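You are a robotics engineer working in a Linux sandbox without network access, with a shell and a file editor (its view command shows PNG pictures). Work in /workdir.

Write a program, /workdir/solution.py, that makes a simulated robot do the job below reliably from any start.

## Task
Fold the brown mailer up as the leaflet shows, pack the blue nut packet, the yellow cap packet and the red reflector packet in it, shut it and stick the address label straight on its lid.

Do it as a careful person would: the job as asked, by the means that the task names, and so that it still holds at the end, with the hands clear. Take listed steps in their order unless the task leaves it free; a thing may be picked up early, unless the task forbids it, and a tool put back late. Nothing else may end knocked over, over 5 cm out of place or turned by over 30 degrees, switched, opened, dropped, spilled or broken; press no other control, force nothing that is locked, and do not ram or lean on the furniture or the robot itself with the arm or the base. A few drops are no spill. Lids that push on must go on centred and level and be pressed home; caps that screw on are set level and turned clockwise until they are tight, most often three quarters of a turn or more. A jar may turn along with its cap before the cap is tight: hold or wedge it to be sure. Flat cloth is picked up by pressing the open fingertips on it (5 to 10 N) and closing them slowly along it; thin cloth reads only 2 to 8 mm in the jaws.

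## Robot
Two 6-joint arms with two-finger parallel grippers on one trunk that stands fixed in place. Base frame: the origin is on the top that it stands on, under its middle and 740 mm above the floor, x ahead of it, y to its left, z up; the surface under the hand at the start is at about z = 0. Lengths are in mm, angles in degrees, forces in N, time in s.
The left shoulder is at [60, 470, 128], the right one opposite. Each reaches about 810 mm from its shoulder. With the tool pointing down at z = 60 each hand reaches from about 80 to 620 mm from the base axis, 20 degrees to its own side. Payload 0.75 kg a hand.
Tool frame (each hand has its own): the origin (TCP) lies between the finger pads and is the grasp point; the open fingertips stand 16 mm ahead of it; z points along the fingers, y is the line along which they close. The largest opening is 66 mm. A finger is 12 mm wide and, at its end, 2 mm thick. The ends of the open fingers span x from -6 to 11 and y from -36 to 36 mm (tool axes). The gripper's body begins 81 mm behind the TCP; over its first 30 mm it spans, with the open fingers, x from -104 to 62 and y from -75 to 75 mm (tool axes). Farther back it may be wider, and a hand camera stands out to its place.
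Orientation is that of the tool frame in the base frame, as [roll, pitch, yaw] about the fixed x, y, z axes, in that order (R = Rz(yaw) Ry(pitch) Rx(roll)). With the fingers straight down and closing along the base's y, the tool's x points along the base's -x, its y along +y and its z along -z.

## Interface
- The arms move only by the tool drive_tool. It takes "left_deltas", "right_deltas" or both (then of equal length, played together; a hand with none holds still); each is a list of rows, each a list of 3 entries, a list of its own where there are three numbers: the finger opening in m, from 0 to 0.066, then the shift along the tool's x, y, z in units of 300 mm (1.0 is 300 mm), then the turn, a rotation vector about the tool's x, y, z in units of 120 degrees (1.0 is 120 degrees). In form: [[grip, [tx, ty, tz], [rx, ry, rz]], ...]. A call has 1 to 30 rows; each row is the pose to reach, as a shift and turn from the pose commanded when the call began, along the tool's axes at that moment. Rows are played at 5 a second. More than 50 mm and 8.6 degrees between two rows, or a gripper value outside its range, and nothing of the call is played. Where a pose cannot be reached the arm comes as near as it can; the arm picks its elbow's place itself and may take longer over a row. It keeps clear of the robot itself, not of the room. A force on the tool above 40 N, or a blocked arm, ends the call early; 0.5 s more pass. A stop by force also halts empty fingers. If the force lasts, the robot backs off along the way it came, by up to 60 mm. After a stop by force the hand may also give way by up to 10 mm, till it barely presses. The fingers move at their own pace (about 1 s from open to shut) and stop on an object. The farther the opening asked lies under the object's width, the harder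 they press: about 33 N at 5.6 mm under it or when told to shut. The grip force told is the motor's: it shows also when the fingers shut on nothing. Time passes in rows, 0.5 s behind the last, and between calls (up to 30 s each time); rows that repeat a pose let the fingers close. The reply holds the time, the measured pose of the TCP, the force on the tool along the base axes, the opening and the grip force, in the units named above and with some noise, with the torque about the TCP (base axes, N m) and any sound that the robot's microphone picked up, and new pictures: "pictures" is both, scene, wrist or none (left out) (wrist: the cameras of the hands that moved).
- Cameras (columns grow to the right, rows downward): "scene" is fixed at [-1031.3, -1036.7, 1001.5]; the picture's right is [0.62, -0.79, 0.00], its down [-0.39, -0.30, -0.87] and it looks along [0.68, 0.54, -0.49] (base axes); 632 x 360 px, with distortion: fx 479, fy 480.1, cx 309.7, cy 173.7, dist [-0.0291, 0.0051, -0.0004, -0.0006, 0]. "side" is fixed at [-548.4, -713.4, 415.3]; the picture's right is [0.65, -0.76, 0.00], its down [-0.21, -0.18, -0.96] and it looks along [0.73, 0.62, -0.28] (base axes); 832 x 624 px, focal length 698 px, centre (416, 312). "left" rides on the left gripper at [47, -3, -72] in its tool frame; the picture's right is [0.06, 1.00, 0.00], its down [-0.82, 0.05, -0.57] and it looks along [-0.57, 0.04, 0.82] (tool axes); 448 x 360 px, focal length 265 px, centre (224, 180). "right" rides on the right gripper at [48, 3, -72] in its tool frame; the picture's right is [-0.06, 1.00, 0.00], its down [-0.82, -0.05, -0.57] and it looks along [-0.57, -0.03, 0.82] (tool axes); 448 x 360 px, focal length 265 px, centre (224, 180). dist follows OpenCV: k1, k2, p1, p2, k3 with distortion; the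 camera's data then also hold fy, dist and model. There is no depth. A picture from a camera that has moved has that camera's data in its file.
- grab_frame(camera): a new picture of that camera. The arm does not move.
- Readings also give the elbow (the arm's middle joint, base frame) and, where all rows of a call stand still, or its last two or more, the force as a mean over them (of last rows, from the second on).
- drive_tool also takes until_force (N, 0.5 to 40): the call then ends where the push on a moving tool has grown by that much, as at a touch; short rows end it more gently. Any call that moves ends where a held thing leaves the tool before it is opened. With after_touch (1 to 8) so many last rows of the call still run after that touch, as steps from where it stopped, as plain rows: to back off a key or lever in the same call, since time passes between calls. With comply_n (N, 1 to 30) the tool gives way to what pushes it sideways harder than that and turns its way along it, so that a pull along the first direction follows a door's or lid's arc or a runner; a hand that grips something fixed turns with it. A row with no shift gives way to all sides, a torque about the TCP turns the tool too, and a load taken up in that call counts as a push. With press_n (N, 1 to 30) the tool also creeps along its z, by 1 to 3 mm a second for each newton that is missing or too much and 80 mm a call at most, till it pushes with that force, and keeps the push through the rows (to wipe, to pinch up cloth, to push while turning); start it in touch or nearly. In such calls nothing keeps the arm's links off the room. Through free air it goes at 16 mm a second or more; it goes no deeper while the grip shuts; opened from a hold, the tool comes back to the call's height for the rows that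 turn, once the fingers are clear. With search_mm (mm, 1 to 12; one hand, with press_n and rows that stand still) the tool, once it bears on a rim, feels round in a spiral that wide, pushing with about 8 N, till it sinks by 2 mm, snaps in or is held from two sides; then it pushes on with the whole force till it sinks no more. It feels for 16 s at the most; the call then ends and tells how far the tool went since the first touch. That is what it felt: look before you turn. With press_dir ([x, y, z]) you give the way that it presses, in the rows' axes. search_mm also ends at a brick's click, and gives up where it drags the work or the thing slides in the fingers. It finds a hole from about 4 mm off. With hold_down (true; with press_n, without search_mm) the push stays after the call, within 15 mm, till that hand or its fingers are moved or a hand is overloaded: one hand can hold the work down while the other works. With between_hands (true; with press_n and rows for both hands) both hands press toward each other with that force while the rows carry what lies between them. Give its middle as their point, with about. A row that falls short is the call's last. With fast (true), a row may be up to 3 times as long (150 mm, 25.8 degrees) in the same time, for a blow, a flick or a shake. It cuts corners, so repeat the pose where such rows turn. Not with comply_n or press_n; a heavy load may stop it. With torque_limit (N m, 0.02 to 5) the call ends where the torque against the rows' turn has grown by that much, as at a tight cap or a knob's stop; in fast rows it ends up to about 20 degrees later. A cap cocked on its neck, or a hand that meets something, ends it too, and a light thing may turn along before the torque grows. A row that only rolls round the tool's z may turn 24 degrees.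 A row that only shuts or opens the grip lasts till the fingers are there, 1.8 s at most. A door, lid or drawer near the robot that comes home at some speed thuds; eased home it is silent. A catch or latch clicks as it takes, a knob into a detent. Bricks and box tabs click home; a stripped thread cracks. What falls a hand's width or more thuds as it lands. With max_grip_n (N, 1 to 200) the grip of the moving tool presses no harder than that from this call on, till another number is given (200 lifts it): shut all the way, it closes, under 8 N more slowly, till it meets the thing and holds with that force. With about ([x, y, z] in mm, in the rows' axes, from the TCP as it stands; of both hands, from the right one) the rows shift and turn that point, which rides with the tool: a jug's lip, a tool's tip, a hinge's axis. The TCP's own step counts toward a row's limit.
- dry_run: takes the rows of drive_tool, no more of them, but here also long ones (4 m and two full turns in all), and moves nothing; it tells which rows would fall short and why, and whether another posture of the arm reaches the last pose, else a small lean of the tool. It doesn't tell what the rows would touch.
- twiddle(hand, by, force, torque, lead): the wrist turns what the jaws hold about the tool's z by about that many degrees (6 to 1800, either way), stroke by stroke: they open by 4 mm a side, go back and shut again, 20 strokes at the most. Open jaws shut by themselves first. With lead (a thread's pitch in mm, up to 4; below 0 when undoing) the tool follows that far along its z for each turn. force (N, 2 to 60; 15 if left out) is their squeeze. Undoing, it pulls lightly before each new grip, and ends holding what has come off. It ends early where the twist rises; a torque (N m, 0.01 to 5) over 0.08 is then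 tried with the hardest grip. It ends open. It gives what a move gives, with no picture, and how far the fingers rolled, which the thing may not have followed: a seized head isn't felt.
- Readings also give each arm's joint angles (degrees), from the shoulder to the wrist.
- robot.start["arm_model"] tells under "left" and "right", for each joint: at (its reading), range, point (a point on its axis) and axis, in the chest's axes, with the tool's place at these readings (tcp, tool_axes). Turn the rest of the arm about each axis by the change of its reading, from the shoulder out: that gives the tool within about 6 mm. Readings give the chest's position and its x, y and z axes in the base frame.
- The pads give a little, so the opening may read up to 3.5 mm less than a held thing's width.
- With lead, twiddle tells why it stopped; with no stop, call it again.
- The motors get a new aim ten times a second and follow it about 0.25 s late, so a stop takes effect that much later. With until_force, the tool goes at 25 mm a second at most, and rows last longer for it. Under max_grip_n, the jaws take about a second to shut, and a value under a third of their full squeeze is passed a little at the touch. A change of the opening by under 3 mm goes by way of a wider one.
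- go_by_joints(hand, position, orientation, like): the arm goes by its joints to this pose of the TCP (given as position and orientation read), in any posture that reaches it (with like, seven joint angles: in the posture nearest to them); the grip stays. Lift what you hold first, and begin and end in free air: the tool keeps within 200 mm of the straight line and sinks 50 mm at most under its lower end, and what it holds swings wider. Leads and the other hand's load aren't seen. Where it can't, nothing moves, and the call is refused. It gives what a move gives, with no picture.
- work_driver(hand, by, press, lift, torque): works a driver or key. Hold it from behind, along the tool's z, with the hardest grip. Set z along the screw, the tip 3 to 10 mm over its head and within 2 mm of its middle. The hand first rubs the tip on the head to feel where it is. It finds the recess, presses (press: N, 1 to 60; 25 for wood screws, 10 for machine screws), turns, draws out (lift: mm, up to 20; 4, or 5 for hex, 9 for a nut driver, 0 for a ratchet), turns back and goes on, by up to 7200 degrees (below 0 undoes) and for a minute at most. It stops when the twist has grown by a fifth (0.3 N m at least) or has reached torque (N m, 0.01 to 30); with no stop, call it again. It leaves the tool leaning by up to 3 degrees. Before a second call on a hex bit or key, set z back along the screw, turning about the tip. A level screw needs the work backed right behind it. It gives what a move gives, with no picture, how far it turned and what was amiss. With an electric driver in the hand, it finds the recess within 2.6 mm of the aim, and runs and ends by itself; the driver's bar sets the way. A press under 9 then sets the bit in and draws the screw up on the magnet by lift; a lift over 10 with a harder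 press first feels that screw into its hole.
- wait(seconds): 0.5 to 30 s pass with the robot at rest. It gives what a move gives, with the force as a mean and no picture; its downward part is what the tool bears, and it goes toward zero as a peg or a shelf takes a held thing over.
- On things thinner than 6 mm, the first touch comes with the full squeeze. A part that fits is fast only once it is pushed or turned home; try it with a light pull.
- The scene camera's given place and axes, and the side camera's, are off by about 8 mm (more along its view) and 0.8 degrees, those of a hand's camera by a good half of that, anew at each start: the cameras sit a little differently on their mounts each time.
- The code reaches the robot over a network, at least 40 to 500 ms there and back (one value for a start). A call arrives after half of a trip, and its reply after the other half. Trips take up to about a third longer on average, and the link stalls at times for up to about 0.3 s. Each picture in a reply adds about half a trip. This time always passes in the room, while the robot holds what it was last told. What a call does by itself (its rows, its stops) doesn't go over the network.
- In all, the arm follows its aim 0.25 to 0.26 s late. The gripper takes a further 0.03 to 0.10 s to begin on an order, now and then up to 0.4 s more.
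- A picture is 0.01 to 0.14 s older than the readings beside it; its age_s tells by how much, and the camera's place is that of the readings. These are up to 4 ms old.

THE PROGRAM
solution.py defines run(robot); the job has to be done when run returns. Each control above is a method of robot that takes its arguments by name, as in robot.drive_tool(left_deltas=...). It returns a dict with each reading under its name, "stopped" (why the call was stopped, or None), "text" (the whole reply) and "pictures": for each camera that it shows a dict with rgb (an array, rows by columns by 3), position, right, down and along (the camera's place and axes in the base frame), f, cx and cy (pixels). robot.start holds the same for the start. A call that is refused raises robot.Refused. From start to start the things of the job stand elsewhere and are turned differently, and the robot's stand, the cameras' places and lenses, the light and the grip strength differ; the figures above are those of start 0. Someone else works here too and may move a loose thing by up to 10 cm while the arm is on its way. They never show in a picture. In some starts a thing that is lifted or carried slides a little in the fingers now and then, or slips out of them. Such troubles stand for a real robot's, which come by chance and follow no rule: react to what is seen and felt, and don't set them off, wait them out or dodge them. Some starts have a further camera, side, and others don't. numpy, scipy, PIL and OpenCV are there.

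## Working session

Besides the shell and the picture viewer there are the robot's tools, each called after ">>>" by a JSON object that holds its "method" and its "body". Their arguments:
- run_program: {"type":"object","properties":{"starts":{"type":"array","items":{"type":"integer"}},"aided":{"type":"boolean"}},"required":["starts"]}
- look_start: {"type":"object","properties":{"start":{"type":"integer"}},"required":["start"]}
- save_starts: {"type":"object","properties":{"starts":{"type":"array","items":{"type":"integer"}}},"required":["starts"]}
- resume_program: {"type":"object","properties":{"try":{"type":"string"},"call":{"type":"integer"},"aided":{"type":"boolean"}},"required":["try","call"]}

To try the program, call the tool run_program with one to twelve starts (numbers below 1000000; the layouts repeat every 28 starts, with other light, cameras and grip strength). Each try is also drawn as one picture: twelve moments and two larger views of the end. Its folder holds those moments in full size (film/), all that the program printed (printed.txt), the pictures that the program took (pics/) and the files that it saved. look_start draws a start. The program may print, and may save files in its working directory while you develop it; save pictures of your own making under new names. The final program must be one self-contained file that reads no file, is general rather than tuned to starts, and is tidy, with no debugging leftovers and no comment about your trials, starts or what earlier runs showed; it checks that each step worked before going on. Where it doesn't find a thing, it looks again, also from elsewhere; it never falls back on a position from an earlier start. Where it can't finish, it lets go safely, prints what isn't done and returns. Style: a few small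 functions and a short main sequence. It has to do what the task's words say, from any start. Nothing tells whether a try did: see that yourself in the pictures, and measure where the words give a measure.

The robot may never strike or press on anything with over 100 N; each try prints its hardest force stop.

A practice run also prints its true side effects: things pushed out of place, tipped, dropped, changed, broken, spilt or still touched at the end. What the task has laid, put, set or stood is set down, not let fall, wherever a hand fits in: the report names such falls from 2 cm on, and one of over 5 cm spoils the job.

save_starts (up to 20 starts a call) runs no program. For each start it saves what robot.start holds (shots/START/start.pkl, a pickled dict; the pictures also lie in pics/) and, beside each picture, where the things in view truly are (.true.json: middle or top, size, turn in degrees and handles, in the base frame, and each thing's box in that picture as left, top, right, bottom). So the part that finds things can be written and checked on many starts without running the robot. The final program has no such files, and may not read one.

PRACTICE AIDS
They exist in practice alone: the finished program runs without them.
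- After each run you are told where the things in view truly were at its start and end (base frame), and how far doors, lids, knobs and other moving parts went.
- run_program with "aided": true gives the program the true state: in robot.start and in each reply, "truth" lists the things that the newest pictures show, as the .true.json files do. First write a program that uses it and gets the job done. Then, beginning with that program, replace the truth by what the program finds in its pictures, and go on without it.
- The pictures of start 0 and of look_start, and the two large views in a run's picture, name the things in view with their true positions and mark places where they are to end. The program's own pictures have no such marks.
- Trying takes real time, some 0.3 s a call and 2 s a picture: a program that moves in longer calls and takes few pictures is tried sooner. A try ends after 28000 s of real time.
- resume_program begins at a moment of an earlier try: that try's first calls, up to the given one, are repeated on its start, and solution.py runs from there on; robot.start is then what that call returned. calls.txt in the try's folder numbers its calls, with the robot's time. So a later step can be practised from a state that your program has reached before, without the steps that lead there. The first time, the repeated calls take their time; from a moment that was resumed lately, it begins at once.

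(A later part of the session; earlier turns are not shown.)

```bash
cd /workdir && cat dev/fold.py
```

```text
# ---------------------------------------------------------------- folding

ROLLING_PLACE = (213, 165, 0)           # where both hands reach the right wall
SURVEY = {'left': ((270, 100, 250, 60), (170, 340, 330, 90), (260, 380, 240, 15), (160, 350, 340, 165), (175, 160, 250, -165)),
          'right': ((310, -130, 240, 75), (180, -90, 330, 165), (260, -20, 270, 110), (215, 50, 320, -45))}


def tour(rig, box):
    """Pictures of the blank from all round, by both hands; the last of each shows the fingers nearly shut."""
    views = []
    for arm in rig.arms:
        watch(rig, box, arm)
    for arm in rig.arms:
        for *eye, heading in SURVEY[arm.side]:
            travel(rig, arm, looking(arm, eye, apply(box.pose, (60, 0, 0)), heading), grip=OPEN, over=0)
            views += rig.views(arm)
        watch(rig, box, arm)
        rig.grip(arm, 12)
        views += rig.views(arm)
        rig.grip(arm, OPEN)
    return views


def survey(rig, box):
    """Finds the flat blank, and learns from it where the hands truly are."""
    views = [rig.scene()]
    for _ in range(4):
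        box.place[:] = 110, 150, 0
        search(box, views, 180, 80)
        views = tour(rig, box)
        calibrate(rig.arms, box, views)
        found = support(box, views)[1] > .8
        for arm in rig.arms:
            if not found:
                arm.stand[:] = arm.offsets[:] = arm.seat[:] = 0
            arm.aim = arm.aim._replace(pose=arm.pose)
        if found:
            return
    raise Trouble('the flat mailer is not to be seen')


def lever(rig, arm, crease, length, s, top, tilt, squeeze):
    """One finger presses beside a flat flap's crease, the other takes its edge, and the hand rolls. Tells how far."""
    def span(tilt, gap, z=2.5):
        return crease @ hand((-3.5, 0, z), 180, tilt, finger=s * gap / 2, roll=90 - 90 * s)
    gap, lifted = length + 3, 0
    rig.go(arm, span(tilt, length + 7, 14), span(tilt, length + 7, 8), mm=12, free=True)
    arm.bearing = 20 * s
    rig.go(arm, span(tilt, length + 7), (span(tilt, length + 7), -16 * UP), mm=3)
    bear(rig, arm, 22)
    try:
        rig.go(arm, *[span(tilt, gap)] * 6, grip=length - 14, max_grip_n=squeeze)
        bear(rig, arm, 22)
        for tilt in (-10, -22, -35, -top):
            rig.go(arm, span(tilt, gap), degrees=2)
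            if arm.gap < length - 9.5:
                break
            lifted = -tilt
            bear(rig, arm, 22, 1)
        rig.go(arm, (span(tilt / 2, gap), -10 * UP), degrees=3)
    except Stopped:
        pass
    rig.go(arm, (span(tilt / 2, OPEN, 9), 0 * UP), *[span(tilt / 2, OPEN, 9)] * 2, span(tilt / 2, OPEN, 50), grip=OPEN, max_grip_n=200)
    arm.bearing = 0
    return lifted


def prise(rig, box, name, crease, length, s, top):
    """Breaks a flat flap's crease, so that its edge stands off the table."""
    for tilt, squeeze in ((2.8, 8), (3.6, 10), (3.4, 8), (2.8, 11), (4.2, 9), (2.2, 8)):
        approach(rig, box, rig.left, crease @ hand((-3.5, 0, 22), 180, 2.8, finger=s * (length + 7) / 2, roll=90 - 90 * s),
                 grip=length + 7, over=40 if apart(rig.left.goal, box.pose @ crease) < 90 else 120)
        lifted = lever(rig, rig.left, box.pose @ crease, length, s, top, tilt, squeeze)
        box.expect(10, **{name: max(sprung(lifted + 3), box.angles[name])})
        if not look(rig, box):
            inspect(rig, box)
        if box.angles[name] > (12 if lifted > 30 else 17):
            return
    if box.angles[name] < 12:
        raise Trouble(f'the {name} flap would not lift')


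def in_plane(point, inward, s):
    """The tool in a flat panel's plane, its fingertips at point."""
    return hand((*point, CARD / 2), inward, 90, roll=90 - 90 * s)


def local(box, panel, **angles):
    return inv(box.pose) @ box.frame(panel, **angles)


def drag(rig, box, place):
    """Each hand presses its fingertips on the flat blank, and together they draw it to a place."""
    def hold(arm, at):
        point, heading, tilt = ((50, 60, CARD), 110, 0) if arm is rig.left else ((150, -85, CARD), 85, 30)
        return hand(apply(planar(*at), point), heading, tilt)

    def pull(arm, path):
        spots = [hold(arm, at) for at in path]
        return [(B, 7.5 * unit(B[:3, 3] - A[:3, 3]) - 13 * UP) for A, B in zip(spots, spots[1:])]
    for slack in (1, 1, 1.3, 1.6, 2, 2, 2.2):
        if np.all(np.abs(box.place - place) < np.array([10, 8, 3.5]) * slack):
            return
        for arm in rig.arms:
            press(rig, arm, hold(arm, box.place), 11)
        path = np.linspace(box.place, place, int(np.max(np.abs(box.place - place) / (6, 6, 2))) + 3)
        box.place[:] = place
        rig.move({arm: pull(arm, path) for arm in rig.arms})
        let_up(rig, *rig.arms, mm=60)
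        watch(rig, box, rig.right)
        if not look(rig, box):
            inspect(rig, box)
    raise Trouble('the blank would not slide')


def front_wall(rig, box):
    """Lifts the front wall where its ears pass the robot's post and shoulder, and folds it far over: it springs back."""
    arm, grasp, clear = rig.left, in_plane((-100.5, 45), 0, 1), np.array([92, 200, 0])

    def at(angle, place=clear):
        return planar(*place) @ local(box, 'front', front=angle) @ grasp
    if box.angles['front'] < 30:
        drag(rig, box, (88, 211, 2))
        prise(rig, box, 'front', planar(-56.5, 45, 180), 59, 1, 38)
    first = max(box.angles['front'], 36)
    pinch(rig, box, arm, local(box, 'front', front=first) @ grasp, 44, 30, 90, check=first > 36, side=(-28, 0, 3) if first < 50 else None)
    aside, box.place[:] = box.place - clear, clear
    box.expect(15, front=55)
    rig.go(arm, *[at(a, clear + aside * max(1 - (a - first) / 40, 0)) for a in steps(first, 130, 5)], push=-3 * UP)
    box.expect(8, front=83, left_front_ear=-8, right_front_ear=-8)
    with suppress(Stopped):
        rig.go(arm, (at(136), -9 * UP), (at(150), -13 * UP), degrees=3)
        for push in range(6):
            if push < 2 or arm.pose[2, 3] > at(149)[2, 3]:
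                rig.go(arm, push=arm.aim.push - UP * min(34 - arm.force[2], 7))
    box.place[:] = 52, 205, 0
    rig.go(arm, (at(135), -4 * UP), *[at(a) for a in steps(130, 86, 6)])
    rig.go(arm, at(86, box.place), mm=8, degrees=2)
    release(rig, arm, 40, 25)


def back_wall(rig, box):
    """Draws the tuck flap over the base, which folds the back wall, while the other hand holds the blank down."""
    arm, grasp = rig.left, in_plane((252, -10), 180, -1)

    def at(back, lid, tuck):
        return box.frame('tuck', back=back, lid=lid, tuck=tuck) @ grasp
    if box.angles['back'] < 10 and box.angles['tuck'] < 16:
        prise(rig, box, 'tuck', planar(225, 0, 0), 52, -1, 45)
    press(rig, rig.right, box.pose @ hand((25, -172, CARD), 120, 33), 25)
    first = box.angles['back']
    lift = [at(a, np.interp(a, (0, 30), (0, 12)), np.interp(a, (0, 40, 110, 140), (56, 30, 10, 5))) for a in steps(first, 144, 4)]
    pinch(rig, box, arm, inv(box.pose) @ lift[0], 52, 30, 90 + 2 * first, check=False, side=None if first > 10 else (20, 0, 5))
    box.expect(8, back=74, tuck=20, left_back_ear=-4, right_back_ear=-4)
    box.angles['lid'] = 3
    rig.go(arm, *lift, *[lift[-1]] * 2, mm=15)
    rig.go(arm, *[at(a, np.interp(a, (78, 144), (2, 12)), np.interp(a, (78, 144), (20, 5))) for a in steps(144, 78, 5)])
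    release(rig, arm, 35, 25)
    let_up(rig, rig.right, mm=120)


def grab_front(rig, box, check=True):
    pose = local(box, 'front') @ in_plane((-89, 72), -20, 1)
    return pinch(rig, box, rig.left, pose, 36, check=check)


def on_back(box, angle):
    """The left hand's pinch on the back wall, from the left."""
    return local(box, 'back', back=angle) @ aimed((103, 76, CARD / 2), (.42, 1, 0), (1, 0, 0))


def grab_side(rig, box, arm, x=-15, lean=0., check=True):
    """Pinches the finished side wall on the hand's own side."""
    pose = aimed((x, SIGN[arm.side] * 94.6, 32 + 25 * lean), (-lean, 0, 1), (-1, 0, 0))
    return pinch(rig, box, arm, pose, 34, 50, 130, check)


# For each small flap the strokes that fold it: (its angle, the hand's lean outward, its lean inward, its roll, its lift).
STROKES = {
    'right_back_ear': [[(0, .9, -.1, -14, 0), (30, .9, 0, -14, 0), (60, .9, .28, -14, 0), (90, .75, .55, -14, 0), (166, .5, .8, -14, 0)]],
    'right_front_ear': [[(0, .35, 0, -20, 6), (60, .5, .17, 0, 0), (164, .5, .42, 0, 0)]],
    'left_back_ear': [[(0, 1, -.35, 20, 0), (75, 1.1, .35, -25, 0)],
                      [(15, .35, 1, 55, 14), (60, .25, .9, 75, 12), (100, .2, .8, 95, 6), (168, .3, .9, 100, 0)]],
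    'left_front_ear': [[(0, .3, 0, -50, 6), (80, .4, -.12, -70, 0), (120, .4, -.05, -80, 0), (160, .3, .2, -90, 0)]],
    'left_wing': [[(48, .6, .2, 0, 0), (85, .55, .5, 0, 0), (170, .6, 1.25, 65, 0)]],
    'right_wing': [[(48, .6, .2, 10, 0), (85, .6, .5, 20, 0), (170, .8, 1.25, 75, 0)]]}


def sprung(angle):
    """Where a flap comes to rest that was folded to this angle."""
    return max(.545 * (angle - 8), 0)


def stroke_pose(box, flap, stroke, angle, off=3.):
    parent, crease, _, _ = PANELS[flap]
    W, (along, r) = box.frame(parent), {'front': (-78.5, 40), 'back': (78.5, 40), 'lid': (162, 37)}[parent]
    out, up, inward = W[:3, 1] * np.sign(crease[1]), W[:3, 0] * np.sign(along), W[:3, 2]
    angles, *columns = np.array(stroke).T
    lean_out, lean_in, roll, lift = (np.interp(angle, angles, c) for c in columns)
    a, roll = np.radians([angle, roll])
    tip = (apply(W, (along, crease[1], CARD / 2)) + out * (r * np.cos(a) + off * np.sin(a))
           + inward * (r * np.sin(a) - off * np.cos(a)) + up * lift)
    return aimed(tip, up + out * lean_out + inward * lean_in, inward * np.sin(roll) - out * np.cos(roll))


def fold_flap(rig, box, arm, flap):
    """Pushes an ear or a wing round with the fingertips, so far that it springs back to square."""
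    for stroke in STROKES[flap][-1 if box.angles[flap] > 30 else 0:]:
        def at(angle, off=3.):
            return stroke_pose(box, flap, stroke, angle, off)
        first, top = stroke[0][0] or min(box.angles[flap], 0), stroke[-1][0]
        outside = back(at(first, 24), 50) if first > 0 else shift(*box.way(0, SIGN[arm.side] * 25, 40)) @ at(first, 26)
        travel(rig, arm, outside, grip=0, over=85)
        rig.go(arm, at(first, np.interp(first, (15, 48), (21, 0))), free=True)
        box.expect(12, **{flap: sprung(top)})
        rig.go(arm, *[at(a) for a in steps(first, top, 6)], mm=8)
        rig.go(arm, *[at(a) for a in steps(top, sprung(top) - 18, 10)], back(at(sprung(top) - 18, 8), 50), mm=12)


def ears(rig, box, arm):
    holder = rig.other(arm)
    if arm is rig.right:
        held = slide(rig, box, holder, grab_front(rig, box), (228, 194, 0))
    else:
        held = slide(rig, box, holder, grab_side(rig, box, holder), (224, 54, 0))
    for wall in ('back', 'front'):
        if box.angles[f'{arm.side}_{wall}_ear'] < 72:
            fold_flap(rig, box, arm, f'{arm.side}_{wall}_ear')
    if arm is rig.right:
        stand_up(rig, box, slide(rig, box, holder, held, ROLLING_PLACE))
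    release(rig, holder)


def side_hand(box, s, tip, tilt, finger, roll=0):
    """The hand over a side wall, closing across it; finger: how far outward of its middle the fingertip at tip is."""
    return aimed(tip, UP + box.way(0, s, 0) * np.tan(np.radians(tilt)), (box.pose @ turn('z', roll))[:3, 0] * -1, finger * -s)


def rolling(box, s, angle, tilt=35., finger=33., roll=0):
    """The hand whose fingertip pushes the side flap, for the sum of the flap's three angles."""
    outer, over = min(angle, 90), max(angle - 90, 0)
    side, top = SIDES[s < 0], min(over / 2, 66)
    F = box.frame(side + '_inner', **{side + '_outer': outer, side + '_top': top, side + '_inner': over - top})
    return side_hand(box, s, apply(F, (-15, s * np.interp(angle, (90, 170, 270), (200, 207, 190)), -1)), tilt, finger, roll)


def raise_side(rig, box, arm, held):
    """The holder tips the mailer, so that a finger gets under the side flap and stands it up."""
    holder, s = rig.other(arm), SIGN[arm.side]
    edge, roll = (221, 0) if s < 0 else (-100, 25)

    def tipped(share):
        return box.pose @ turn('x', s * share * np.degrees(np.arcsin(68 / (221 + abs(edge)))), (0, edge, 0))

    def at(angle):
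        return rolling(box, s, angle, roll=np.interp(angle, (35, 92), (roll, 0)))
    aside, hook = shift(*box.way(0, 34, 0)), side_hand(box, s, apply(tipped(1), (-15, s * 199, -26)), 35, 33, roll)
    rig.go(holder, (holder.goal, 0 * UP), (aside if s < 0 else np.eye(4)) @ tipped(1) @ held, degrees=1.5, mm=6)
    travel(rig, arm, hook if s < 0 else aside @ hook, grip=OPEN, over=160)
    rig.move({holder: [tipped(1) @ held], arm: [hook]}, mm=8)
    shares = np.linspace(.1, 1, 10)
    rig.move({holder: [tipped(1 - t) @ held for t in shares], arm: [blend(hook, at(35), t) for t in shares]})
    rig.go(holder, push=-8 * UP)
    box.expect(15, **{arm.side + '_outer': 40})
    rig.go(arm, *[at(a) for a in steps(35, 92, 5)], mm=10)


def astride_side(box, s, tilt, gap, y=99.5, z=35.):
    """The hand across a side wall, the outer fingertip at y, z."""
    return side_hand(box, s, apply(box.pose, (-15, s * y, z)), tilt, gap / 2)


# The stages of closing a roll: the hand's tilt, its opening, and the height of the fingertip behind the wall.
ROLL = ((33, 52, 49), (22, 52, 42), (14, 44, 39), (5, 36, 37), (-4, 20, 35))


def roll_over(rig, box, arm):
    """Pushes the standing side flap over the ears, and changes fingers on it."""
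    s = SIGN[arm.side]
    rig.go(arm, *[rolling(box, s, a, np.interp(a, (90, 150), (35, 40))) for a in steps(92, 150, 5)], mm=10)
    rig.go(arm, *[(rolling(box, s, 150, 40, g / 2), None, g) for g in steps(OPEN, 0, 9)])
    rig.go(arm, rolling(box, s, 150, 18, 0), *[(rolling(box, s, 150, 18, -g / 2), None, g) for g in steps(0, OPEN, 9)])
    rig.go(arm, astride_side(box, s, 26, OPEN, 114, 53), *[(astride_side(box, s, t, g, 48 + g, z), None, g)
                                                           for t, g, z in ((29, 60, 51), (31, 56, 50), ROLL[0])], mm=4)


def gather(rig, box, arm):
    """Takes a roll that has sprung open between the fingers, and stands it up again."""
    s = SIGN[arm.side]
    travel(rig, arm, astride_side(box, s, 28, OPEN, 160, 85), grip=OPEN, over=160)
    rig.go(arm, astride_side(box, s, 28, OPEN, 160, 42), astride_side(box, s, 28, OPEN, 140, 40), mm=6)
    rig.go(arm, astride_side(box, s, 30, 52, 124, 44), astride_side(box, s, *ROLL[0][:2], 96.5, ROLL[0][2]), grip=52, mm=5)


def close_roll(rig, box, arm, y):
    """One fingertip backs the wall at y while the other turns the flap down inside it; then they squeeze the two together."""
    s = SIGN[arm.side]
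    for first, last in zip(ROLL, ROLL[1:]):
        stages = [(tilt, 4 * round(gap / 4), z) for tilt, gap, z in np.linspace(first, last, 5)[1:]]
        with suppress(Slipped):
            rig.go(arm, *[(astride_side(box, s, tilt, gap, y, z), None, gap) for tilt, gap, z in stages])
    rig.go(arm, *[(astride_side(box, s, -5, 16), -3 * UP)] * 4, grip=0, max_grip_n=22)
    if not 6.5 < arm.gap < 24:
        raise Trouble('the roll has not gone down inside the ears')


def lean(rig, box, arm, tilt, z=38., push=0., squeeze=22, degrees=3.):
    """Tilts the hand that squeezes a roll, and slides it to the height z."""
    with suppress(Slipped):
        rig.go(arm, (astride_side(box, SIGN[arm.side], tilt, arm.gap, 99, z), -push * UP), grip=0, degrees=degrees, mm=5, max_grip_n=squeeze)


def work_in(rig, box, arm, clicks, strokes):
    """Strokes the squeezed roll down till its tabs click in. Leaning out first lifts tabs that drag on the base."""
    for _ in range(strokes):
        tilt = 2
        for _ in range(4):
            if arm.gap < (9.7 if tilt < 12 else 11.8):
                break
            for tilt in (-3, 3, 12)[tilt < 12:]:
                lean(rig, box, arm, tilt, 40)
        lean(rig, box, arm, tilt, 40, 27, 16)
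        for share in np.linspace(.25, 1, 4):
            lean(rig, box, arm, tilt * (1 - share) + share, 40 - 22 * share, 27, 16, .4)
        lean(rig, box, arm, -4, 18, 20, 25, 2)
        lean(rig, box, arm, 2, 18, 10, 8)
        if rig.clicks >= clicks + 2:
            return True
        lean(rig, box, arm, 2, 38, -5, 5)
        lean(rig, box, arm, 2)
    return False


def press_home(rig, box, arm, clicks):
    """Lets go of the rolled wall and, unless its tabs have clicked in, presses on its top."""
    s, T, y = SIGN[arm.side], arm.goal, apply(inv(box.pose) @ arm.pose, TIP)[1]

    def over(height, tilt=4):
        return side_hand(box, s, apply(box.pose, (-15, y - s * 1.5, 63 + height)), tilt, 0)
    rig.go(arm, *[(T, None, 20)] * 3, (T, 0 * UP, 26), over(10), over(45, 12), max_grip_n=200)
    if rig.clicks < clicks + 2:
        rig.go(arm, *[over(45, 12)] * 3, over(14), grip=0, free=True)
        rig.go(arm, over(0), (over(0), -22 * UP), over(0), mm=3)
        rig.go(arm, (over(0), 0 * UP), over(5), over(45, 12))
    if rig.clicks >= clicks + 2:
        box.locked.add(arm.side)
        box.expect(3, front=91, back=85, **{arm.side + '_' + name: angle for name, angle in
                                             (('front_ear', 90), ('back_ear', 90), ('outer', 90), ('top', 83), ('inner', 97))})


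def stand_up(rig, box, held):
    """The left hand turns the front wall, which it holds, upright."""
    upright = turn('y', 92 - box.angles['front'], (-56.5, 0, CARD / 2))
    rig.go(rig.left, (box.pose @ upright @ held, -6 * UP), degrees=3)
    box.expect(5, front=84)


def side_wall(rig, box, arm, held, meanwhile=lambda: None):
    """Rolls a side wall up and in."""
    fresh = box.angles[arm.side + '_outer'] < 25
    if fresh:
        raise_side(rig, box, arm, held)
    meanwhile()
    box.expect(15, **{arm.side + '_outer': 51, arm.side + '_top': 42, arm.side + '_inner': 55})
    (roll_over if fresh else gather)(rig, box, arm)
    close_roll(rig, box, arm, 100 if fresh else 97)


def right_wall(rig, box):
    """The roll only goes home between walls that lean neither out nor in, so the left hand tries them at several angles."""
    holder, arm, clicks = *rig.arms, rig.clicks

    def turn_back_wall(angle):
        rig.go(holder, (box.pose @ on_back(box, angle), -6 * UP), degrees=3)
        box.expect(5, back=84)
    if np.any(np.abs(box.place - ROLLING_PLACE) > (18, 15, 7)):
        stand_up(rig, box, slide(rig, box, holder, grab_front(rig, box), ROLLING_PLACE))
        release(rig, holder)
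    held = pinch(rig, box, holder, on_back(box, max(box.angles['back'], 70)), 56, 80)
    side_wall(rig, box, arm, held, lambda: turn_back_wall(91))
    for angle in (91, 87, 94):
        turn_back_wall(angle)
        if work_in(rig, box, arm, clicks, 1):
            break
    else:
        release(rig, holder, 80)
        stand_up(rig, box, grab_front(rig, box, check=False))
        work_in(rig, box, arm, clicks, 2)
    press_home(rig, box, arm, clicks)
    release(rig, holder, 80)


def left_wall(rig, box):
    arm, holder, clicks = *rig.arms, rig.clicks
    side_wall(rig, box, arm, slide(rig, box, holder, grab_side(rig, box, holder), (240, 62, 8)))
    work_in(rig, box, arm, clicks, 3)
    press_home(rig, box, arm, clicks)
    if 'left' in box.locked:
        rig.go(arm, shift(-30, 60, 0) @ arm.goal)
        slide(rig, box, holder, inv(box.pose) @ holder.goal, (228, 54, 0))
    release(rig, holder)


def wing(rig, box, arm):
    """Breaks a wing's crease in a pinch (a push would bend the lid instead), then pushes it round."""
    holder, s, flap = rig.other(arm), SIGN[arm.side], arm.side + '_wing'

    def at(angle):
        return local(box, flap, **{flap: angle}) @ aimed((187, s * 117, CARD / 2), (1, s * .55, 0), (0, -s, 0))
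    grab_side(rig, box, holder, *((-24, .4) if s > 0 else ()))
    rig.go(holder, push=-10 * UP)
    box.unsure['lid'] = 3
    inspect(rig, box, arm)
    if box.angles[flap] < 50:
        first = box.angles[flap]
        pinch(rig, box, arm, at(first), 30, 50, 230, check=False)
        box.expect(12, **{flap: sprung(110)})
        rig.go(arm, *[box.pose @ at(a) for a in (*steps(first, 110, 5), *steps(110, 61, 6))])
        release(rig, arm, 45, 20)
        rig.go(arm, shift(*box.way(0, s * 40, 0)) @ arm.goal)
    fold_flap(rig, box, arm, flap)
    rig.go(arm, shift(*box.way(-30, s * 40, 0)) @ arm.goal)
    release(rig, holder)
    rig.go(holder, shift(*box.way(-30, -s * 60, 0)) @ holder.goal)


def tuck(rig, box):
    """Bends the tuck flap, and by it the lid, so that the lid leans over the box."""
    arm, holder = rig.arms

    def at(lid, angle):
        return box.frame('tuck', lid=lid, tuck=angle) @ in_plane((250, 35), 210, -1)
    grab_side(rig, box, holder, -24, .4)
    rig.go(holder, push=-10 * UP)
    inspect(rig, box, arm)
    lid, first = box.angles['lid'], box.angles['tuck']
    pinch(rig, box, arm, inv(box.pose) @ at(lid, first), 44, 55, check=False)
    box.expect(10, tuck=54)
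    rig.go(arm, *[at(lid, a) for a in (*steps(first, 105, 5), *steps(105, 45, 6))])
    release(rig, holder)
    rig.go(holder, shift(*box.way(-30, -60, 0)) @ holder.goal)
    watch(rig, box, holder)
    box.expect(10, lid=26)
    rig.go(arm, *[(at(a, 45), -7 * UP) for a in steps(lid, 55, 2.5)])
    rig.go(arm, *[(at(a, 56), 0 * UP) for a in steps(50, 33, 4)])
    release(rig, arm, 95, 24)


def shut(rig, box):
    """With the right hand behind the box, one finger steers the tuck flap in, and the other presses the lid down."""
    arm, stop = rig.arms

    def astride(tip, finger, gap):
        return aimed(tip, box.way(-.27, 0, 1), box.way(0, -1, 0), finger * gap / 2)

    def closing(a):
        share = np.interp(a, (lid, tucked), (0, 1))
        tip = apply(box.frame('tuck', lid=a, tuck=angle + (120 - angle) * share), (261, 0, 0))
        return astride(tip, -1, 44), box.way(6, 0, -2) * share
    lid, angle, level = box.angles['lid'], box.angles['tuck'], 180 - box.angles['back']
    tucked, behind = max(level - 38, lid + 4), box.pose @ aimed((60, 0, 45), (.75, -.6, 1), (0, 1, 0))
    travel(rig, stop, shift(*box.way(20, -20, 50)) @ behind, grip=0, over=250)
    rig.go(stop, shift(*box.way(10, 0, 0)) @ behind, behind, mm=15)
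    travel(rig, arm, shift(0, 0, 30) @ closing(lid)[0], grip=44, over=230)
    rig.go(arm, closing(lid)[0], mm=10)
    box.expect(15, lid=45, tuck=50)
    path = [closing(a) for a in steps(lid, tucked, 2)]
    rig.move({arm: path, stop: [(behind, box.way(-3, 0, 0) * t) for t in np.linspace(0, 1, len(path))]})
    rig.go(arm, *[closing(a) for a in steps(tucked, level - 21, 2)])
    rear = apply(arm.goal, TIP + (0, 22, 0))
    rig.move({arm: [(astride(rear, 1, g), -2 * UP, g) for g in steps(44, OPEN, 4)], stop: [(behind, 0 * UP)]})
    spot = apply(inv(box.frame('lid', lid=level - 21)), rear) * (1, 1, 0)
    rig.go(arm, *[astride(apply(box.frame('lid', lid=a), spot), 1, OPEN) for a in steps(level - 21, level, 2)])
    rig.go(arm, push=-10 * UP)
    box.expect(15, lid=92, tuck=86, back=88)
    let_up(rig, arm, mm=90)
    rig.go(stop, shift(*box.way(20, -20, 120)) @ stop.goal)
```

```bash
cd /workdir && cat dev/goods.py dev/dbg.py dev/dry.py dev/dryx.py
```

```text
# ---------------------------------------------------------------- packing and labelling

LABEL_SPOT = np.array([2, -18, 61.])     # on the lid, as the leaflet shows


def peer(rig, arm, target, height=290):
    """A picture of a spot, from above."""
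    out = unit(np.subtract(target, SHOULDER[arm.side]) * (1, 1, 0))
    travel(rig, arm, looking(arm, target + height * (UP - .4 * out), target, np.degrees(np.arctan2(out[1], out[0]))), grip=OPEN, over=170)
    return rig.views(arm)[0]


def locate(rig, thing, level, spots):
    for x, y in spots:
        if spot(thing, peer(rig, rig.right, (x, y, level), 330 - level), level):
            return
    raise Trouble(f'the {thing.name} is not to be seen')


def in_mailer(box, packet):
    """The packet's corners in the mailer's frame."""
    return apply(inv(box.pose) @ packet.pose, packet.corners)


def packed(box, packet):
    """Whether a packet lies in the mailer, out of the way of the wings and the tuck flap."""
    corners = in_mailer(box, packet)
    return np.all((corners > (-49, -86, -12)) & (corners < (62, 86, 45)))


def berth(box, packet, s, tip=0):
    """A packet's pose in the mailer's middle or at the side s, tipped about its inner edge."""
    width = packet.size[1]
    return (box.pose @ shift(3, s * (78 - width), CARD + .5) @ turn('x', tip * s)
            @ shift(0, s * width / 2, packet.size[2]) @ turn('z', 180))


def packet_grasp(packet):
    """The tool across a packet, leaning away from the robot's post and from the label."""
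    packet.place[3] = (packet.place[3] + 60) % 180 - 60
    aside = packet.pose[:2, 1] @ (-.09, -.11)
    return aimed((3, 0, -9), (.2, aside, 1), (1, 0, 0))


def take_packet(rig, box, packet):
    """Gives the tool's pose in the packet's frame, or None if it lies in the mailer already."""
    arm, seen = rig.right, False
    for _ in range(5):
        if not seen:
            locate(rig, packet, 28, ((90, -190), (130, -50), (box.place[0] - 20, box.place[1]), (30, -250), (240, -200)))
        if np.all(np.abs(in_mailer(box, packet).mean(0)[:2]) < (56, 94)):
            return None
        held = packet_grasp(packet)
        travel(rig, arm, shift(0, 0, 60) @ packet.pose @ held, grip=packet.size[1] + 15, over=170)
        seen = follow(packet, rig.views(arm)[0])
        if seen and apart(shift(0, 0, 60) @ packet.pose @ held, arm.goal) < 12:
            rig.go(arm, shift(0, 0, 22) @ packet.pose @ held, mm=15, free=True)
            rig.go(arm, packet.pose @ held, mm=10)
            rig.grip(arm, 0, 6, max_grip_n=18)
            if abs(arm.gap - packet.size[1]) > 6:
                raise Trouble(f'the fingers have missed the {packet.name}')
            return held
    raise Trouble(f'the {packet.name} does not stay in place')


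def slid(rig, packet, held):
    """How far a packet has slid lengthwise in the fingers."""
    view, fits = rig.views(rig.right)[0], [(.7, 0)]
    packet.frame = rig.right.pose @ inv(held)
    for guess in (0, -14, 14, -28, 28):
        packet.place[:] = guess, 0, 0, 0, 0
        fits.append((follow(packet, view, (10, 2, 2, 4, 2)), packet.place[0]))
    return max(fits)[1]


def lay(rig, box, packet, s, held):
    """Carries a packet in past the lid and sets it down, tipped so that the fingers clear the wall. Tells whether it is seen there."""
    arm = rig.right

    def way_in():
        return [shift(*box.way(x, y * s, z)) @ berth(box, packet, s, 14) @ held for x, y, z in ((-25, -8, 92), (-5, -6, 70), (0, 0, 12), (0, 0, 0))]
    rig.go(arm, shift(0, 0, 30) @ arm.goal, mm=15)
    travel(rig, arm, way_in()[0], over=130, gently=True)
    if not look(rig, box, rig.left):
        inspect(rig, box, rig.left)
    held = shift(-np.clip(slid(rig, packet, held), -20, 20), 0, 0) @ held
    rig.go(arm, *way_in()[:3], free=True, mm=20)
    rig.go(arm, way_in()[3], mm=4)
    rig.go(arm, *[arm.goal] * 4, back(arm.goal, 20), *way_in()[1::-1], grip=packet.size[1] + 7, max_grip_n=200)
    packet.put(berth(box, packet, s))
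    return follow(packet, rig.views(arm)[0])


def nudge(rig, box, packet, s):
    """Draws a packet that lies amiss in the mailer to its berth, under the fingertips."""
    arm, (here, there) = rig.right, (apply(inv(box.pose), T[:3, 3]) for T in (packet.pose, berth(box, packet, s)))

    def on_top(x, y, z=0):
        return box.pose @ aimed((x, y, here[2] + z), (np.interp(x, (-25, 5), (0, -.2)), -y / 250, 1), (-1, 0, 0))
    way_in = on_top(-22, .85 * here[1], 85), on_top(*here[:2], 50)
    travel(rig, arm, *way_in, grip=0, over=170)
    press(rig, arm, on_top(*here[:2]), 6, over=0)
    rig.go(arm, (arm.goal, arm.aim.push + box.way(*3 * unit((there - here) * (1, 1, 0)))), on_top(*there[:2]), mm=4)
    let_up(rig, arm, mm=45)
    rig.go(arm, on_top(-22, .85 * there[1], 85))


def pack(rig, box, packet, s):
    """Puts a packet in the mailer's middle or at the side s."""
    held = take_packet(rig, box, packet)
    seen = held is not None and lay(rig, box, packet, s, held)
    if not seen:
        locate(rig, packet, 19, [box.place[:2] + (-20, y) for y in (30 * s, 60 * s + 20, -40)])
    if not packed(box, packet) or abs(apply(inv(berth(box, packet, s)), packet.pose[:3, 3])[1]) > 15:
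        nudge(rig, box, packet, s)
        inspect(rig, box)
        locate(rig, packet, 19, [box.place[:2] + (-20, y) for y in (30 * s, 60 * s + 20, -40)])


def label_hand(pitch, x=-26., z=0.):
    """The tool pinching the label's near end, in the frame of the label as it lies flat."""
    return aimed((x, 0, z), (-np.cos(np.radians(pitch)), 0, np.sin(np.radians(pitch))), (0, 1, 0))


def take_label(rig, label):
    """Pinches the end that stands out from the feeder, and peels the label off. Gives the hand's turn away from the post."""
    arm = rig.right
    locate(rig, label, 87, ((220, -200), (180, -130), (250, -270)))
    if not follow(label, peer(rig, arm, label.place[:3].copy(), 170), (8, 8, 3, 8, .01)):
        raise Trouble('the label is not clearly seen')
    label.place[3] = (label.place[3] + 90) % 180 - 90
    askew = turn('y', np.interp(label.place[1], (-190, -150), (0, -12)), TIP)
    grasp = label.pose @ label_hand(20) @ askew
    travel(rig, arm, back(grasp, 45), grip=30, over=190)
    rig.go(arm, back(grasp, 32), free=True)
    rig.go(arm, grasp, mm=10)
    rig.grip(arm, 0, 5)
    rig.go(arm, *[label.pose @ label_hand(20, x - 26, z) @ askew for x, z in ((1, 8), (4, 20), (9, 35), (12, 60))], mm=4)
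    rig.go(arm, label.pose @ label_hand(31, 50, 80) @ askew, mm=15)
    return askew


def over_lid(rig, box):
    """The left hand's view from straight above the label's place."""
    eye, target = apply(box.pose, [(35, 66, 278), LABEL_SPOT + (10, 0, 0)])
    travel(rig, rig.left, looking(rig.left, eye, target, -80), grip=OPEN, over=200)
    return rig.views(rig.left)[0]


def regrip(rig, box, label, askew):
    """The tool's turn and shift on the label, as the other hand's camera sees them."""
    hinge = label_hand(-6, 0)
    label.frame, label.place[:] = rig.right.pose @ inv(hinge @ askew), (26, 0, 0, 0, 0)
    if not follow(label, over_lid(rig, box), (5, 5, 1, 8, 3), (22, 14, 8, 5, 3)):
        raise Trouble('the label is not in the fingers')
    x, y, _, yaw, _ = label.place
    return inv(hinge) @ inv(planar(x, y, yaw) @ shift(-26, 0, 0)) @ hinge @ askew


def thumb(x, y, z=0.):
    return aimed((x, y, z), (.3, .35, 1), (0, 1, 0))


def make_room(rig, box):
    """Pushes the shut mailer away from the robot's post, which the hand with the label has to pass."""
    for _ in range(3):
        if box.place[0] > 260:
            return
        behind, pushed = (box.pose @ thumb(x, 0, 42) for x in (-82, -65 + 272 - box.place[0]))
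        travel(rig, rig.left, shift(0, 0, 40) @ behind, behind, grip=0)
        box.place[0] = 272
        rig.go(rig.left, pushed, mm=5)
        rig.go(rig.left, shift(*box.way(-12, 0, 4)) @ pushed, shift(*box.way(-12, 0, 50)) @ pushed)
        inspect(rig, box)


def lay_label(rig, box, label):
    """Sets the label's far end on the lid, rolls the rest down and lets go of it while the other hand holds it there."""
    helper, arm = rig.arms
    askew = take_label(rig, label)
    if not look(rig, box, helper):
        inspect(rig, box, helper)
    spot_on_lid = box.pose @ shift(*LABEL_SPOT)
    travel(rig, arm, spot_on_lid @ label_hand(31, -14, 58) @ askew, over=170, gently=True)
    askew = regrip(rig, box, label, askew)
    way_down = ((31, -13.5, 50), (31, -13.5, 40), (32, -19, 31), (34, -23.5, 21), (37, -26.5, 12), (40, -28, 6))
    path = [spot_on_lid @ label_hand(*at) @ askew for at in way_down]
    rig.go(arm, path[0], free=True, mm=10)
    box.labelled = True
    rig.go(arm, *path[1:], mm=3)
    press(rig, helper, spot_on_lid @ thumb(22, 0), 8, over=200)
    rig.go(arm, *[(shift(*box.way(.32 * gap, 0, .38 * gap)) @ path[-1], None, gap) for gap in (4, 8, 8)])
    rig.go(arm, *[shift(*box.way(*way)) @ arm.goal for way in ((-8, 0, 0), (-20, 0, 3))], mm=3)
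    rig.go(arm, shift(*box.way(0, -60, 50)) @ arm.goal, shift(*box.way(40, -170, 90)) @ arm.goal)
    let_up(rig, helper, mm=12)


def stick_label(rig, box, label):
    """Lays the label on the lid and dabs it flat."""
    if box.labelled:
        travel(rig, rig.left, box.pose @ shift(*LABEL_SPOT) @ thumb(22, 0, 20), grip=0)
    else:
        make_room(rig, box)
        lay_label(rig, box, label)
    for x, y in ((8, 0), (-6, 0), (-20, 0), (-34, 0), (-33, 20), (-33, -20), (0, -20), (0, 20), (35, 20), (35, 0), (35, -20)):
        lifted, down = (box.pose @ shift(*LABEL_SPOT) @ thumb(x, y, z) for z in (11, 0))
        rig.go(rig.left, lifted, down, (down, -6 * UP), (down, 0 * UP), lifted, mm=8)
    check_label(rig, box, label)


def check_label(rig, box, label):
    """Finds the label on the lid."""
    view = over_lid(rig, box)
    track(box, [view])
    label.frame, label.place[:] = box.pose, (*LABEL_SPOT, 0, 0)
    if not follow(label, view, (8, 8, 1, 8, .01), (22, 14, 8, 5, 3)):
        label.put(np.eye(4))
        raise Trouble('the label is not on the lid')


def labelled(box, label):
    """Whether the label lies straight at its place on the shut lid."""
    off = apply(inv(box.pose), label.pose[:3, 3]) - LABEL_SPOT
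    askew = (np.degrees(np.arctan2(label.pose[1, 0], label.pose[0, 0])) - box.place[2] + 90) % 180 - 90
    return box.labelled and np.abs(off).max() < 15 and abs(askew) < 5 and box.angles['lid'] > 82

# ======== development overlay
import pickle, base64, inspect as _insp, time as _time
np.set_printoptions(precision=1, suppress=True, linewidth=170)
LOG = open('log.txt', 'w'); LOOKS = []
def log(*a): print(*a, file=LOG, flush=True)
def arr(v, d=0): return '[' + ' '.join(f'{x:.{d}f}' for x in v).replace('-0 ', '0 ') + ']'
def short(k): return k.replace('left_', 'L').replace('right_', 'R').replace('_', '')
class Dev:
    truth = {}; old = {}; rig = None; box = None
    def __init__(s, robot, n): s.r, s.n, s.start = robot, n, robot.start; s.note(robot.start)
    def note(s, r):
        Dev.now = {t['name'].replace('brown mailer ', '').replace('brown mailer', 'base').replace('wall top', 'top').replace(' wall', '').replace('lid wing', 'wing').replace(' flap', '').replace(' ', '_'): t for t in r.get('truth', [])}
        Dev.truth.update(Dev.now); Dev.reply = r
    def __getattr__(s, k):
        def f(**a):
            s.n += 1; r = getattr(s.r, k)(**a); s.note(r)
            if r.get('heard'): log('SOUND', s.n, r['heard'])
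            if r.get('stopped'): log('STOP', s.n, r['stopped'][:130]); 'held thing' in r['stopped'] or print('STOP', s.n, where(), r['stopped'][:110])
            return r
        return f
def where():
    fr = [f.function + ':' + str(f.lineno) for f in _insp.stack(0) if f.function not in ('go', 'move', 'play', 'f', 'where', 'state', '<lambda>', 'grip', '_play', '_look', 'attempt', 'run', '_track') and 'solution' in f.filename]
    return '<'.join([fr[0]] + [x.split(':')[0] for x in fr[1:3]]) if fr else ''
def true_place():
    m = Dev.truth['base']; return np.array([*m['centre'][:2], (m['yaw'] + 180) % 180 - 90])
def true_angles(): return {k: t['now'] for k, t in Dev.truth.items() if 'now' in t}
def state(arms):
    known = 'base' in Dev.truth
    B = planar(*true_place()) if known else Dev.box.pose
    s = f"{Dev.rig.robot.n} {where()} t={Dev.reply.get('clock', 0):.0f}" + (f" box={arr(true_place())}t{Dev.truth['base']['tilt']}" if known else '')
    for a in arms: s += f" {a.side[0].upper()}{arr(apply(inv(B) @ a.pose, TIP))} e{arr(a.pose[:3, 3] - a.goal[:3, 3])} F{arr(a.force)} g={a.gap}"
    ch = {k: round(v) for k, v in true_angles().items() if abs(v - Dev.old.get(k, 0)) > 1.5}; Dev.old.update(ch)
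    if any(apart(a.pose, a.goal) > 30 for a in arms): log('TEXT', [l[:200] for l in Dev.reply['text'].split('\n') if not re.match('clock|left_|right_|chest|truth', l)][:3], *[arr(a.q) for a in arms])
    w = where()
    if known and any(k in w for k in ('work_in', 'press_home', 'close_roll', 'roll_over', 'gather', 'stand_up', 'lean')):
        A = true_angles(); sd = 'left' if 'right' in Dev.box.locked else 'right'; o, t, i = (A[sd + k] for k in ('_outer', '_top', '_inner')); c = np.radians(np.cumsum([o, t, i])); L = np.array([59, 6.7, 60.1])
        ch = {k: v for k, v in ch.items() if k not in (sd + '_outer', sd + '_top', sd + '_inner', 'front', 'back')}
        s += f" o{o} t{t} i{i} tab({98 + L @ np.cos(c):.2f},{1.5 + L @ np.sin(c):.2f}) f{A['front']} b{A['back']}"
    log(s, ' '.join(f'{short(k)}={v}' for k, v in sorted(ch.items())))
_play0, _view0, _look0, _track0 = Rig.play, Rig.views, look, track
def _play(s, tracks, pictures='none', **o):
    try: return _play0(s, tracks, pictures, **o)
    finally: pictures == 'none' and state(tracks)
def _view(s, *arms):
    vs = _view0(s, *arms)
    for v in vs:
        p = dict(Dev.reply['pictures'][v.arm.side]); p['rgb'] = cv2.imencode('.png', p['rgb'])[1]; Dev.views.append((p, v.arm.side, v.q, v.gap, s.robot.n))
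    return vs
Dev.views = []
def keep(kind, prior=None):
    LOOKS.append(dict(kind=kind, where=where(), n=Dev.rig.robot.n, views=Dev.views, prior=prior, cal={a.side: (a.offsets.copy(), a.seat.copy(), a.mount, a.white, a.stand.copy()) for a in Dev.rig.arms}, truth=pickle.loads(pickle.dumps(Dev.truth)), fresh=list(Dev.now)))
    Dev.views = []
    with open('looks.pkl', 'ab') as f: pickle.dump(LOOKS.pop(), f)
def _track(box, views):
    ok = _track0(box, views); Dev.sup.append('%d/%.2f' % ok); return ok
def _look(rig, box, *arms):
    if Dev.views: keep('other')
    prior = pickle.loads(pickle.dumps(box.__dict__)); Dev.sup = []; t = _time.process_time()
    ok = _look0(rig, box, *arms); keep('look', prior)
    s = f"{rig.robot.n} LOOK {where()} {''.join(a.side[0] for a in arms or rig.arms)} {'ok' if ok else 'BAD'} {' '.join(Dev.sup)} {_time.process_time() - t:.1f}s"
    if 'base' in Dev.truth:
        tr = true_angles(); s += f" err={arr(box.place - true_place(), 1)} " + ' '.join(f'{short(k)}={v:.0f}({tr[k]:.0f})' for k, v in box.angles.items() if k in tr and abs(v - tr[k]) > 3)
    else: s += f" {arr(box.place, 1)} " + ' '.join(f'{short(k)}={v:.0f}' for k, v in box.angles.items() if k in box.unsure and abs(v - Dev.old.get(k, 0)) > 2); Dev.old.update(box.angles)
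    log(s)
    if not ok: print(s)
    return ok
Rig.play, Rig.views, look, track = _play, _view, _look, _track
_follow0 = follow
def follow(thing, view, *a):
    prior = pickle.loads(pickle.dumps(thing.__dict__)); ok = _follow0(thing, view, *a); t = Dev.now.get(thing.name.replace(' ', '_')); keep('follow', prior)
    yaw = np.degrees(np.arctan2(thing.pose[1, 0], thing.pose[0, 0]))
    log(Dev.rig.robot.n, 'FOLLOW', where(), thing.name[:3], ok, arr(thing.place, 1), t and 'err=' + arr(np.r_[thing.pose[:3, 3] - (0, 0, thing.size[2] / 2) - t['centre'], (yaw - t['yaw'] + 45) % 90 - 45], 1) + f" tilt {t['tilt']}")
    return ok
def run(robot):
    marks, first = {}, None
    start = robot.start
    if RESUME:
        first, (n, arms, boxd, clicks) = min(pickle.loads(base64.b64decode(RESUME)), key=lambda m: sum(np.abs(a['q'] - read_joints(start, a['side'])).sum() for a in m[1][1]))
        start['pictures'] = {a['side']: dict(rgb=np.zeros((9, 9, 3)), position=(0, 0, 0), right=(1, 0, 0), down=(0, 1, 0), along=(0, 0, 1)) for a in arms}
    Dev.rig = rig = Rig(Dev(robot, n if RESUME else 0)); Dev.box = box = Box()
    if RESUME:
        box.__dict__.update(boxd); rig.clicks = clicks
        for a, d in zip(rig.arms, arms): a.__dict__.update(d); a.aim = Aim(*d['aim'])
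    else:
        try: survey(rig, box)
        except Trouble as t: print('SURVEY', t); keep('survey'); return
        keep('survey'); log('cal', *[arr(v, 1) for a in rig.arms for v in (a.offsets, a.stand[:5])], arr(box.place - true_place(), 1) if 'base' in Dev.truth else '')
    if not RESUME and EXTRA: EXTRA(rig, box); keep('extra')
    done = []
    try:
        for name, do, ok in plan(rig, box):
            if first and name != first: continue
            first = None
            marks[name] = pickle.loads(pickle.dumps((rig.robot.n, [{**a.__dict__, 'aim': tuple(a.aim)} for a in rig.arms], box.__dict__, rig.clicks)))
            pickle.dump(marks, open('marks.pkl', 'wb')); log('==', name, rig.robot.n)
            if name == UNTIL: break
            if not attempt(rig, box, name, do, ok): print('FAILED', name); assert 'packet' in name, name
            done.append(name)
    except Trouble as t: print('GAVE UP', name, t)
    except AssertionError: pass
    if Dev.views: keep('other')
    print('done', len(done), done[-1:], 'cpu', round(_time.process_time()))
"""dry.py LAYOUTS [function filters]: runs the steps without physics; reports reach and collisions per call."""
import sys,pickle,inspect,json,glob,os
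sys.path.insert(0,'/workdir/dev'); os.makedirs('/tmp/dry',exist_ok=True); os.chdir('/tmp/dry')
import numpy as np, chk, types
S=types.ModuleType('S'); src=open('/workdir/solution.py').read(); src=src[:src.index('# ======== dev')]; exec(compile(src,'solution.py','exec'),S.__dict__)
FILT=[a for a in sys.argv[2:]]; seen={}
class Fake(S.Rig):
    def play(s,tracks,**o):
        s.capped=o.get('max_grip_n',8 if s.capped else 200)<100
        fr=[f for f in inspect.stack(0) if f.filename=='solution.py' and f.function not in('go','move','run','grip','<lambda>')]
        on=not FILT or any(f.function in FILT for f in fr)
        worst={}; qs={a.side:[] for a in tracks}
        for i in range(max(map(len,tracks.values()))):
            for a,t in tracks.items():
                aim=t[min(i,len(t)-1)]; q=S.joints_for(a.side,aim.pose,a.q)
                if q is None: worst[a.side+' UNREACH']=0
                else:
                    if np.abs(q-a.q).max()>25: worst[a.side+' JUMP']=-int(np.abs(q-a.q).max())
                    a.q=q; qs[a.side].append(q)
                a.aim=aim; a.gap=43 if any(f.function=="pack" for f in fr) and aim.grip<5 else max(aim.grip,3)+(17 if s.capped and aim.grip<60 else 0); a.force=-aim.push
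            if on and (i%2==0 or i==len(t)-1):
                out,_=chk.check({a.side:(a.goal,a.gap) for a in s.arms},near={a.side:a.q for a in s.arms},lim=8)
                if s.panels:
                    bp=chk.box_parts(s.box.pose,s.box.angles)
                    for a in tracks: out.update(chk.near_pairs(chk.hand_parts(a.goal,a.gap)[0],bp,5,a.side[0].upper()+':'))
                for k,v in out.items(): worst[k]=min(v,worst.get(k,99))
        s.rows+=i+3.5; s.calls+=1
        if any(f.function=='work_in' for f in fr): s.clicks+=1
        for side,q in qs.items():
            if q:
                q=np.array(q)
                for k,v in (('q5lo',np.abs(q[:,4]).min()-18),('q46',165-np.abs(q[:,[3,5]]).max()),('q5hi',120-q[:,4].max()),('q3lo',q[:,2].min()-34),('q3hi',170-q[:,2].max()),('own',min(np.hypot(*(S.links(side,k)[4][:2,3]-S.SHOULDER[side][:2])) for k in q)-200)):
                    if v<0: worst[side[0]+k]=int(v)
        if on:
            key='<'.join(f'{f.function}:{f.lineno}' for f in fr[:3])
            for k,v in worst.items():
                d=seen.setdefault(key,{}); d[k]=min(d.get(k,(99,)),(v,s.n))
    carry=None; capped=False; panels=False; rows=0; calls=0
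    def move(s,paths,grip=None,push=None,mm=30,degrees=6,free=False,**o):
        s.panels=any(f.function in("travel","pack") for f in inspect.stack(0)[:4]); return super().move(paths,grip,push,mm,degrees,False,**o)
    def views(s,*a): s.pics+=len(a); return [None]*len(a)
    def scene(s): pass
    pics=0
def look(rig,box,*a): rig.pics+=len(a or rig.arms); return True
S.look=look; S.calibrate=lambda *a:0; S.support=lambda *a:(99,1)
for n in (range(28) if sys.argv[1]=='all' else map(int,sys.argv[1].split(','))):
    class Rb: start=pickle.load(open(f'/workdir/shots/{n}/start.pkl','rb'))
    T={t['name']:t for f in glob.glob(f'/workdir/shots/{n}/pics/*.true.json') for t in json.load(open(f))['things']}; m=T['brown mailer']
    chk.place_world(T)
    def search(box,*a): box.place[:]=*m['centre'][:2],(m['yaw']+180)%180-90; return 1
    S.search=search; S.TRUTH=T; S.__dict__['print']=print
    if os.path.exists('/workdir/dev/dryx.py'): exec(open('/workdir/dev/dryx.py').read())
    rig=Fake(Rb); rig.n=n; rig.box=box=S.Box()
    try:
        S.survey(rig,box)
        for name,do,done in S.plan(rig,box):
            if name==os.environ.get('UNTIL'): break
            do(); S.inspect(rig,box)
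    except S.Trouble as t: print(n,'TROUBLE',t,[f'{f.function}:{f.lineno}' for f in inspect.trace(0)][-4:])
for k,d in seen.items(): print(k,' '.join(f'{a}={v}'+(f'@{n}' if sys.argv[1]!='0' else '') for a,(v,n) in d.items()))
print('calls',rig.calls,'sim s',round(rig.rows*.2),'pics',rig.pics)
def _spot(thing,view,level):
    t=S.TRUTH[thing.name]; thing.put(S.shift(*t['centre'][:2],level)@S.turn('z',t['yaw']+(90 if 'label' in thing.name else 0))); return True
S.spot=_spot; S.follow=lambda *a:True; S.track=lambda *a:True
if os.environ.get('Q'):
    _sw=S.__dict__.setdefault('_sw',S.swing)
    def swing(arm,A,B):
        if S.joints_for(arm.side,A,arm.q) is None: print('Q',arm.q.round(),A[:3,3].round())
        return _sw(arm,A,B)
    S.swing=swing
```

```bash
cd /workdir && time python3 dev/dry.py 0,5,17 | grep -v "lown=-[0-9@]*$" | cut -c1-220
```

```text
travel:839<watch:880<tour:946 lown=-15@17 LR:motor/bracket=14@17
lever:978<prise:1002<front_wall:1053 L:f-/table=-1@0
bear:848<lever:979<prise:1002 L:f-/table=-1@0 L:f+/table=0@0
lever:981<prise:1002<front_wall:1053 L:f-/table=-1@0
travel:839<watch:880<inspect:888 lown=-26@0 R:cam/tuck=5@0 rq5hi=0@0
lever:978<prise:1002<back_wall:1078 L:f+/table=0@0
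lever:981<prise:1002<back_wall:1078 L:f+/table=0@0
travel:839<approach:897<pinch:909 lown=-54@0 R:cam/tuck=5@0 L:cam/tuck=5@0
travel:839<raise_side:1188<side_wall:1291 lown=-47@0 R:rail/feeder=7@5 R:f+/feeder=9@5
take_packet:1466<pack:1518 R:f+/board=3@0 R:f-/board=2@17 rown=-8@0
take_packet:1467<pack:1518 R:f+/board=4@0 R:f-/board=3@5 rown=-8@0
lay:1495<pack:1519 R:cam/lid=0@0 R:cam/tuck=1@0
lay:1496<pack:1519 R:cam/lid=0@0 R:f-/base=4@0 R:f+/base=3@0 R:f-/left_inner=4@17
lay:1497<pack:1519 R:cam/lid=0@0 R:f+/right_inner=4@0 R:f-/base=2@0 R:cam/tuck=1@0 R:f+/base=3@0 R:f-/left_top=4@5 R:f-/left_inner=3@0
travel:839<take_packet:1462<pack:1518 rown=-8@0
take_packet:1465<pack:1518 rown=-8@0
lay:1490<pack:1519 rown=-8@0
travel:839<lay:1491<pack:1519 rown=-8@0
fold_flap:1145<wing:1350 LR:bracket/rail=13@0
fold_flap:1146<wing:1350 LR:bracket/rail=13@0
tuck:1368 LR:bracket/rail=12@0
travel:839<make_room:1578<stick_label:1611 L:f-/front=-1@0 L:f-/lid=2@0 L:f-/tuck=2@0
take_label:1545<lay_label:1588<stick_label:1612 R:f+/feeder=9@0 R:f-/feeder=8@5
take_label:1546<lay_label:1588<stick_label:1612 R:f-/feeder=8@5 R:f+/feeder=9@5
fold_flap:1143<ears:1157 R:rail/leaflet=8@5
raise_side:1189<side_wall:1291<right_wall:1309 R:rail/feeder=7@5 R:f+/feeder=9@5
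raise_side:1191<side_wall:1291<right_wall:1309 R:rail/feeder=9@5
calls 370 sim s 828 pics 93
real	0m53.522s
user	0m52.699s
sys	0m0.315s
```

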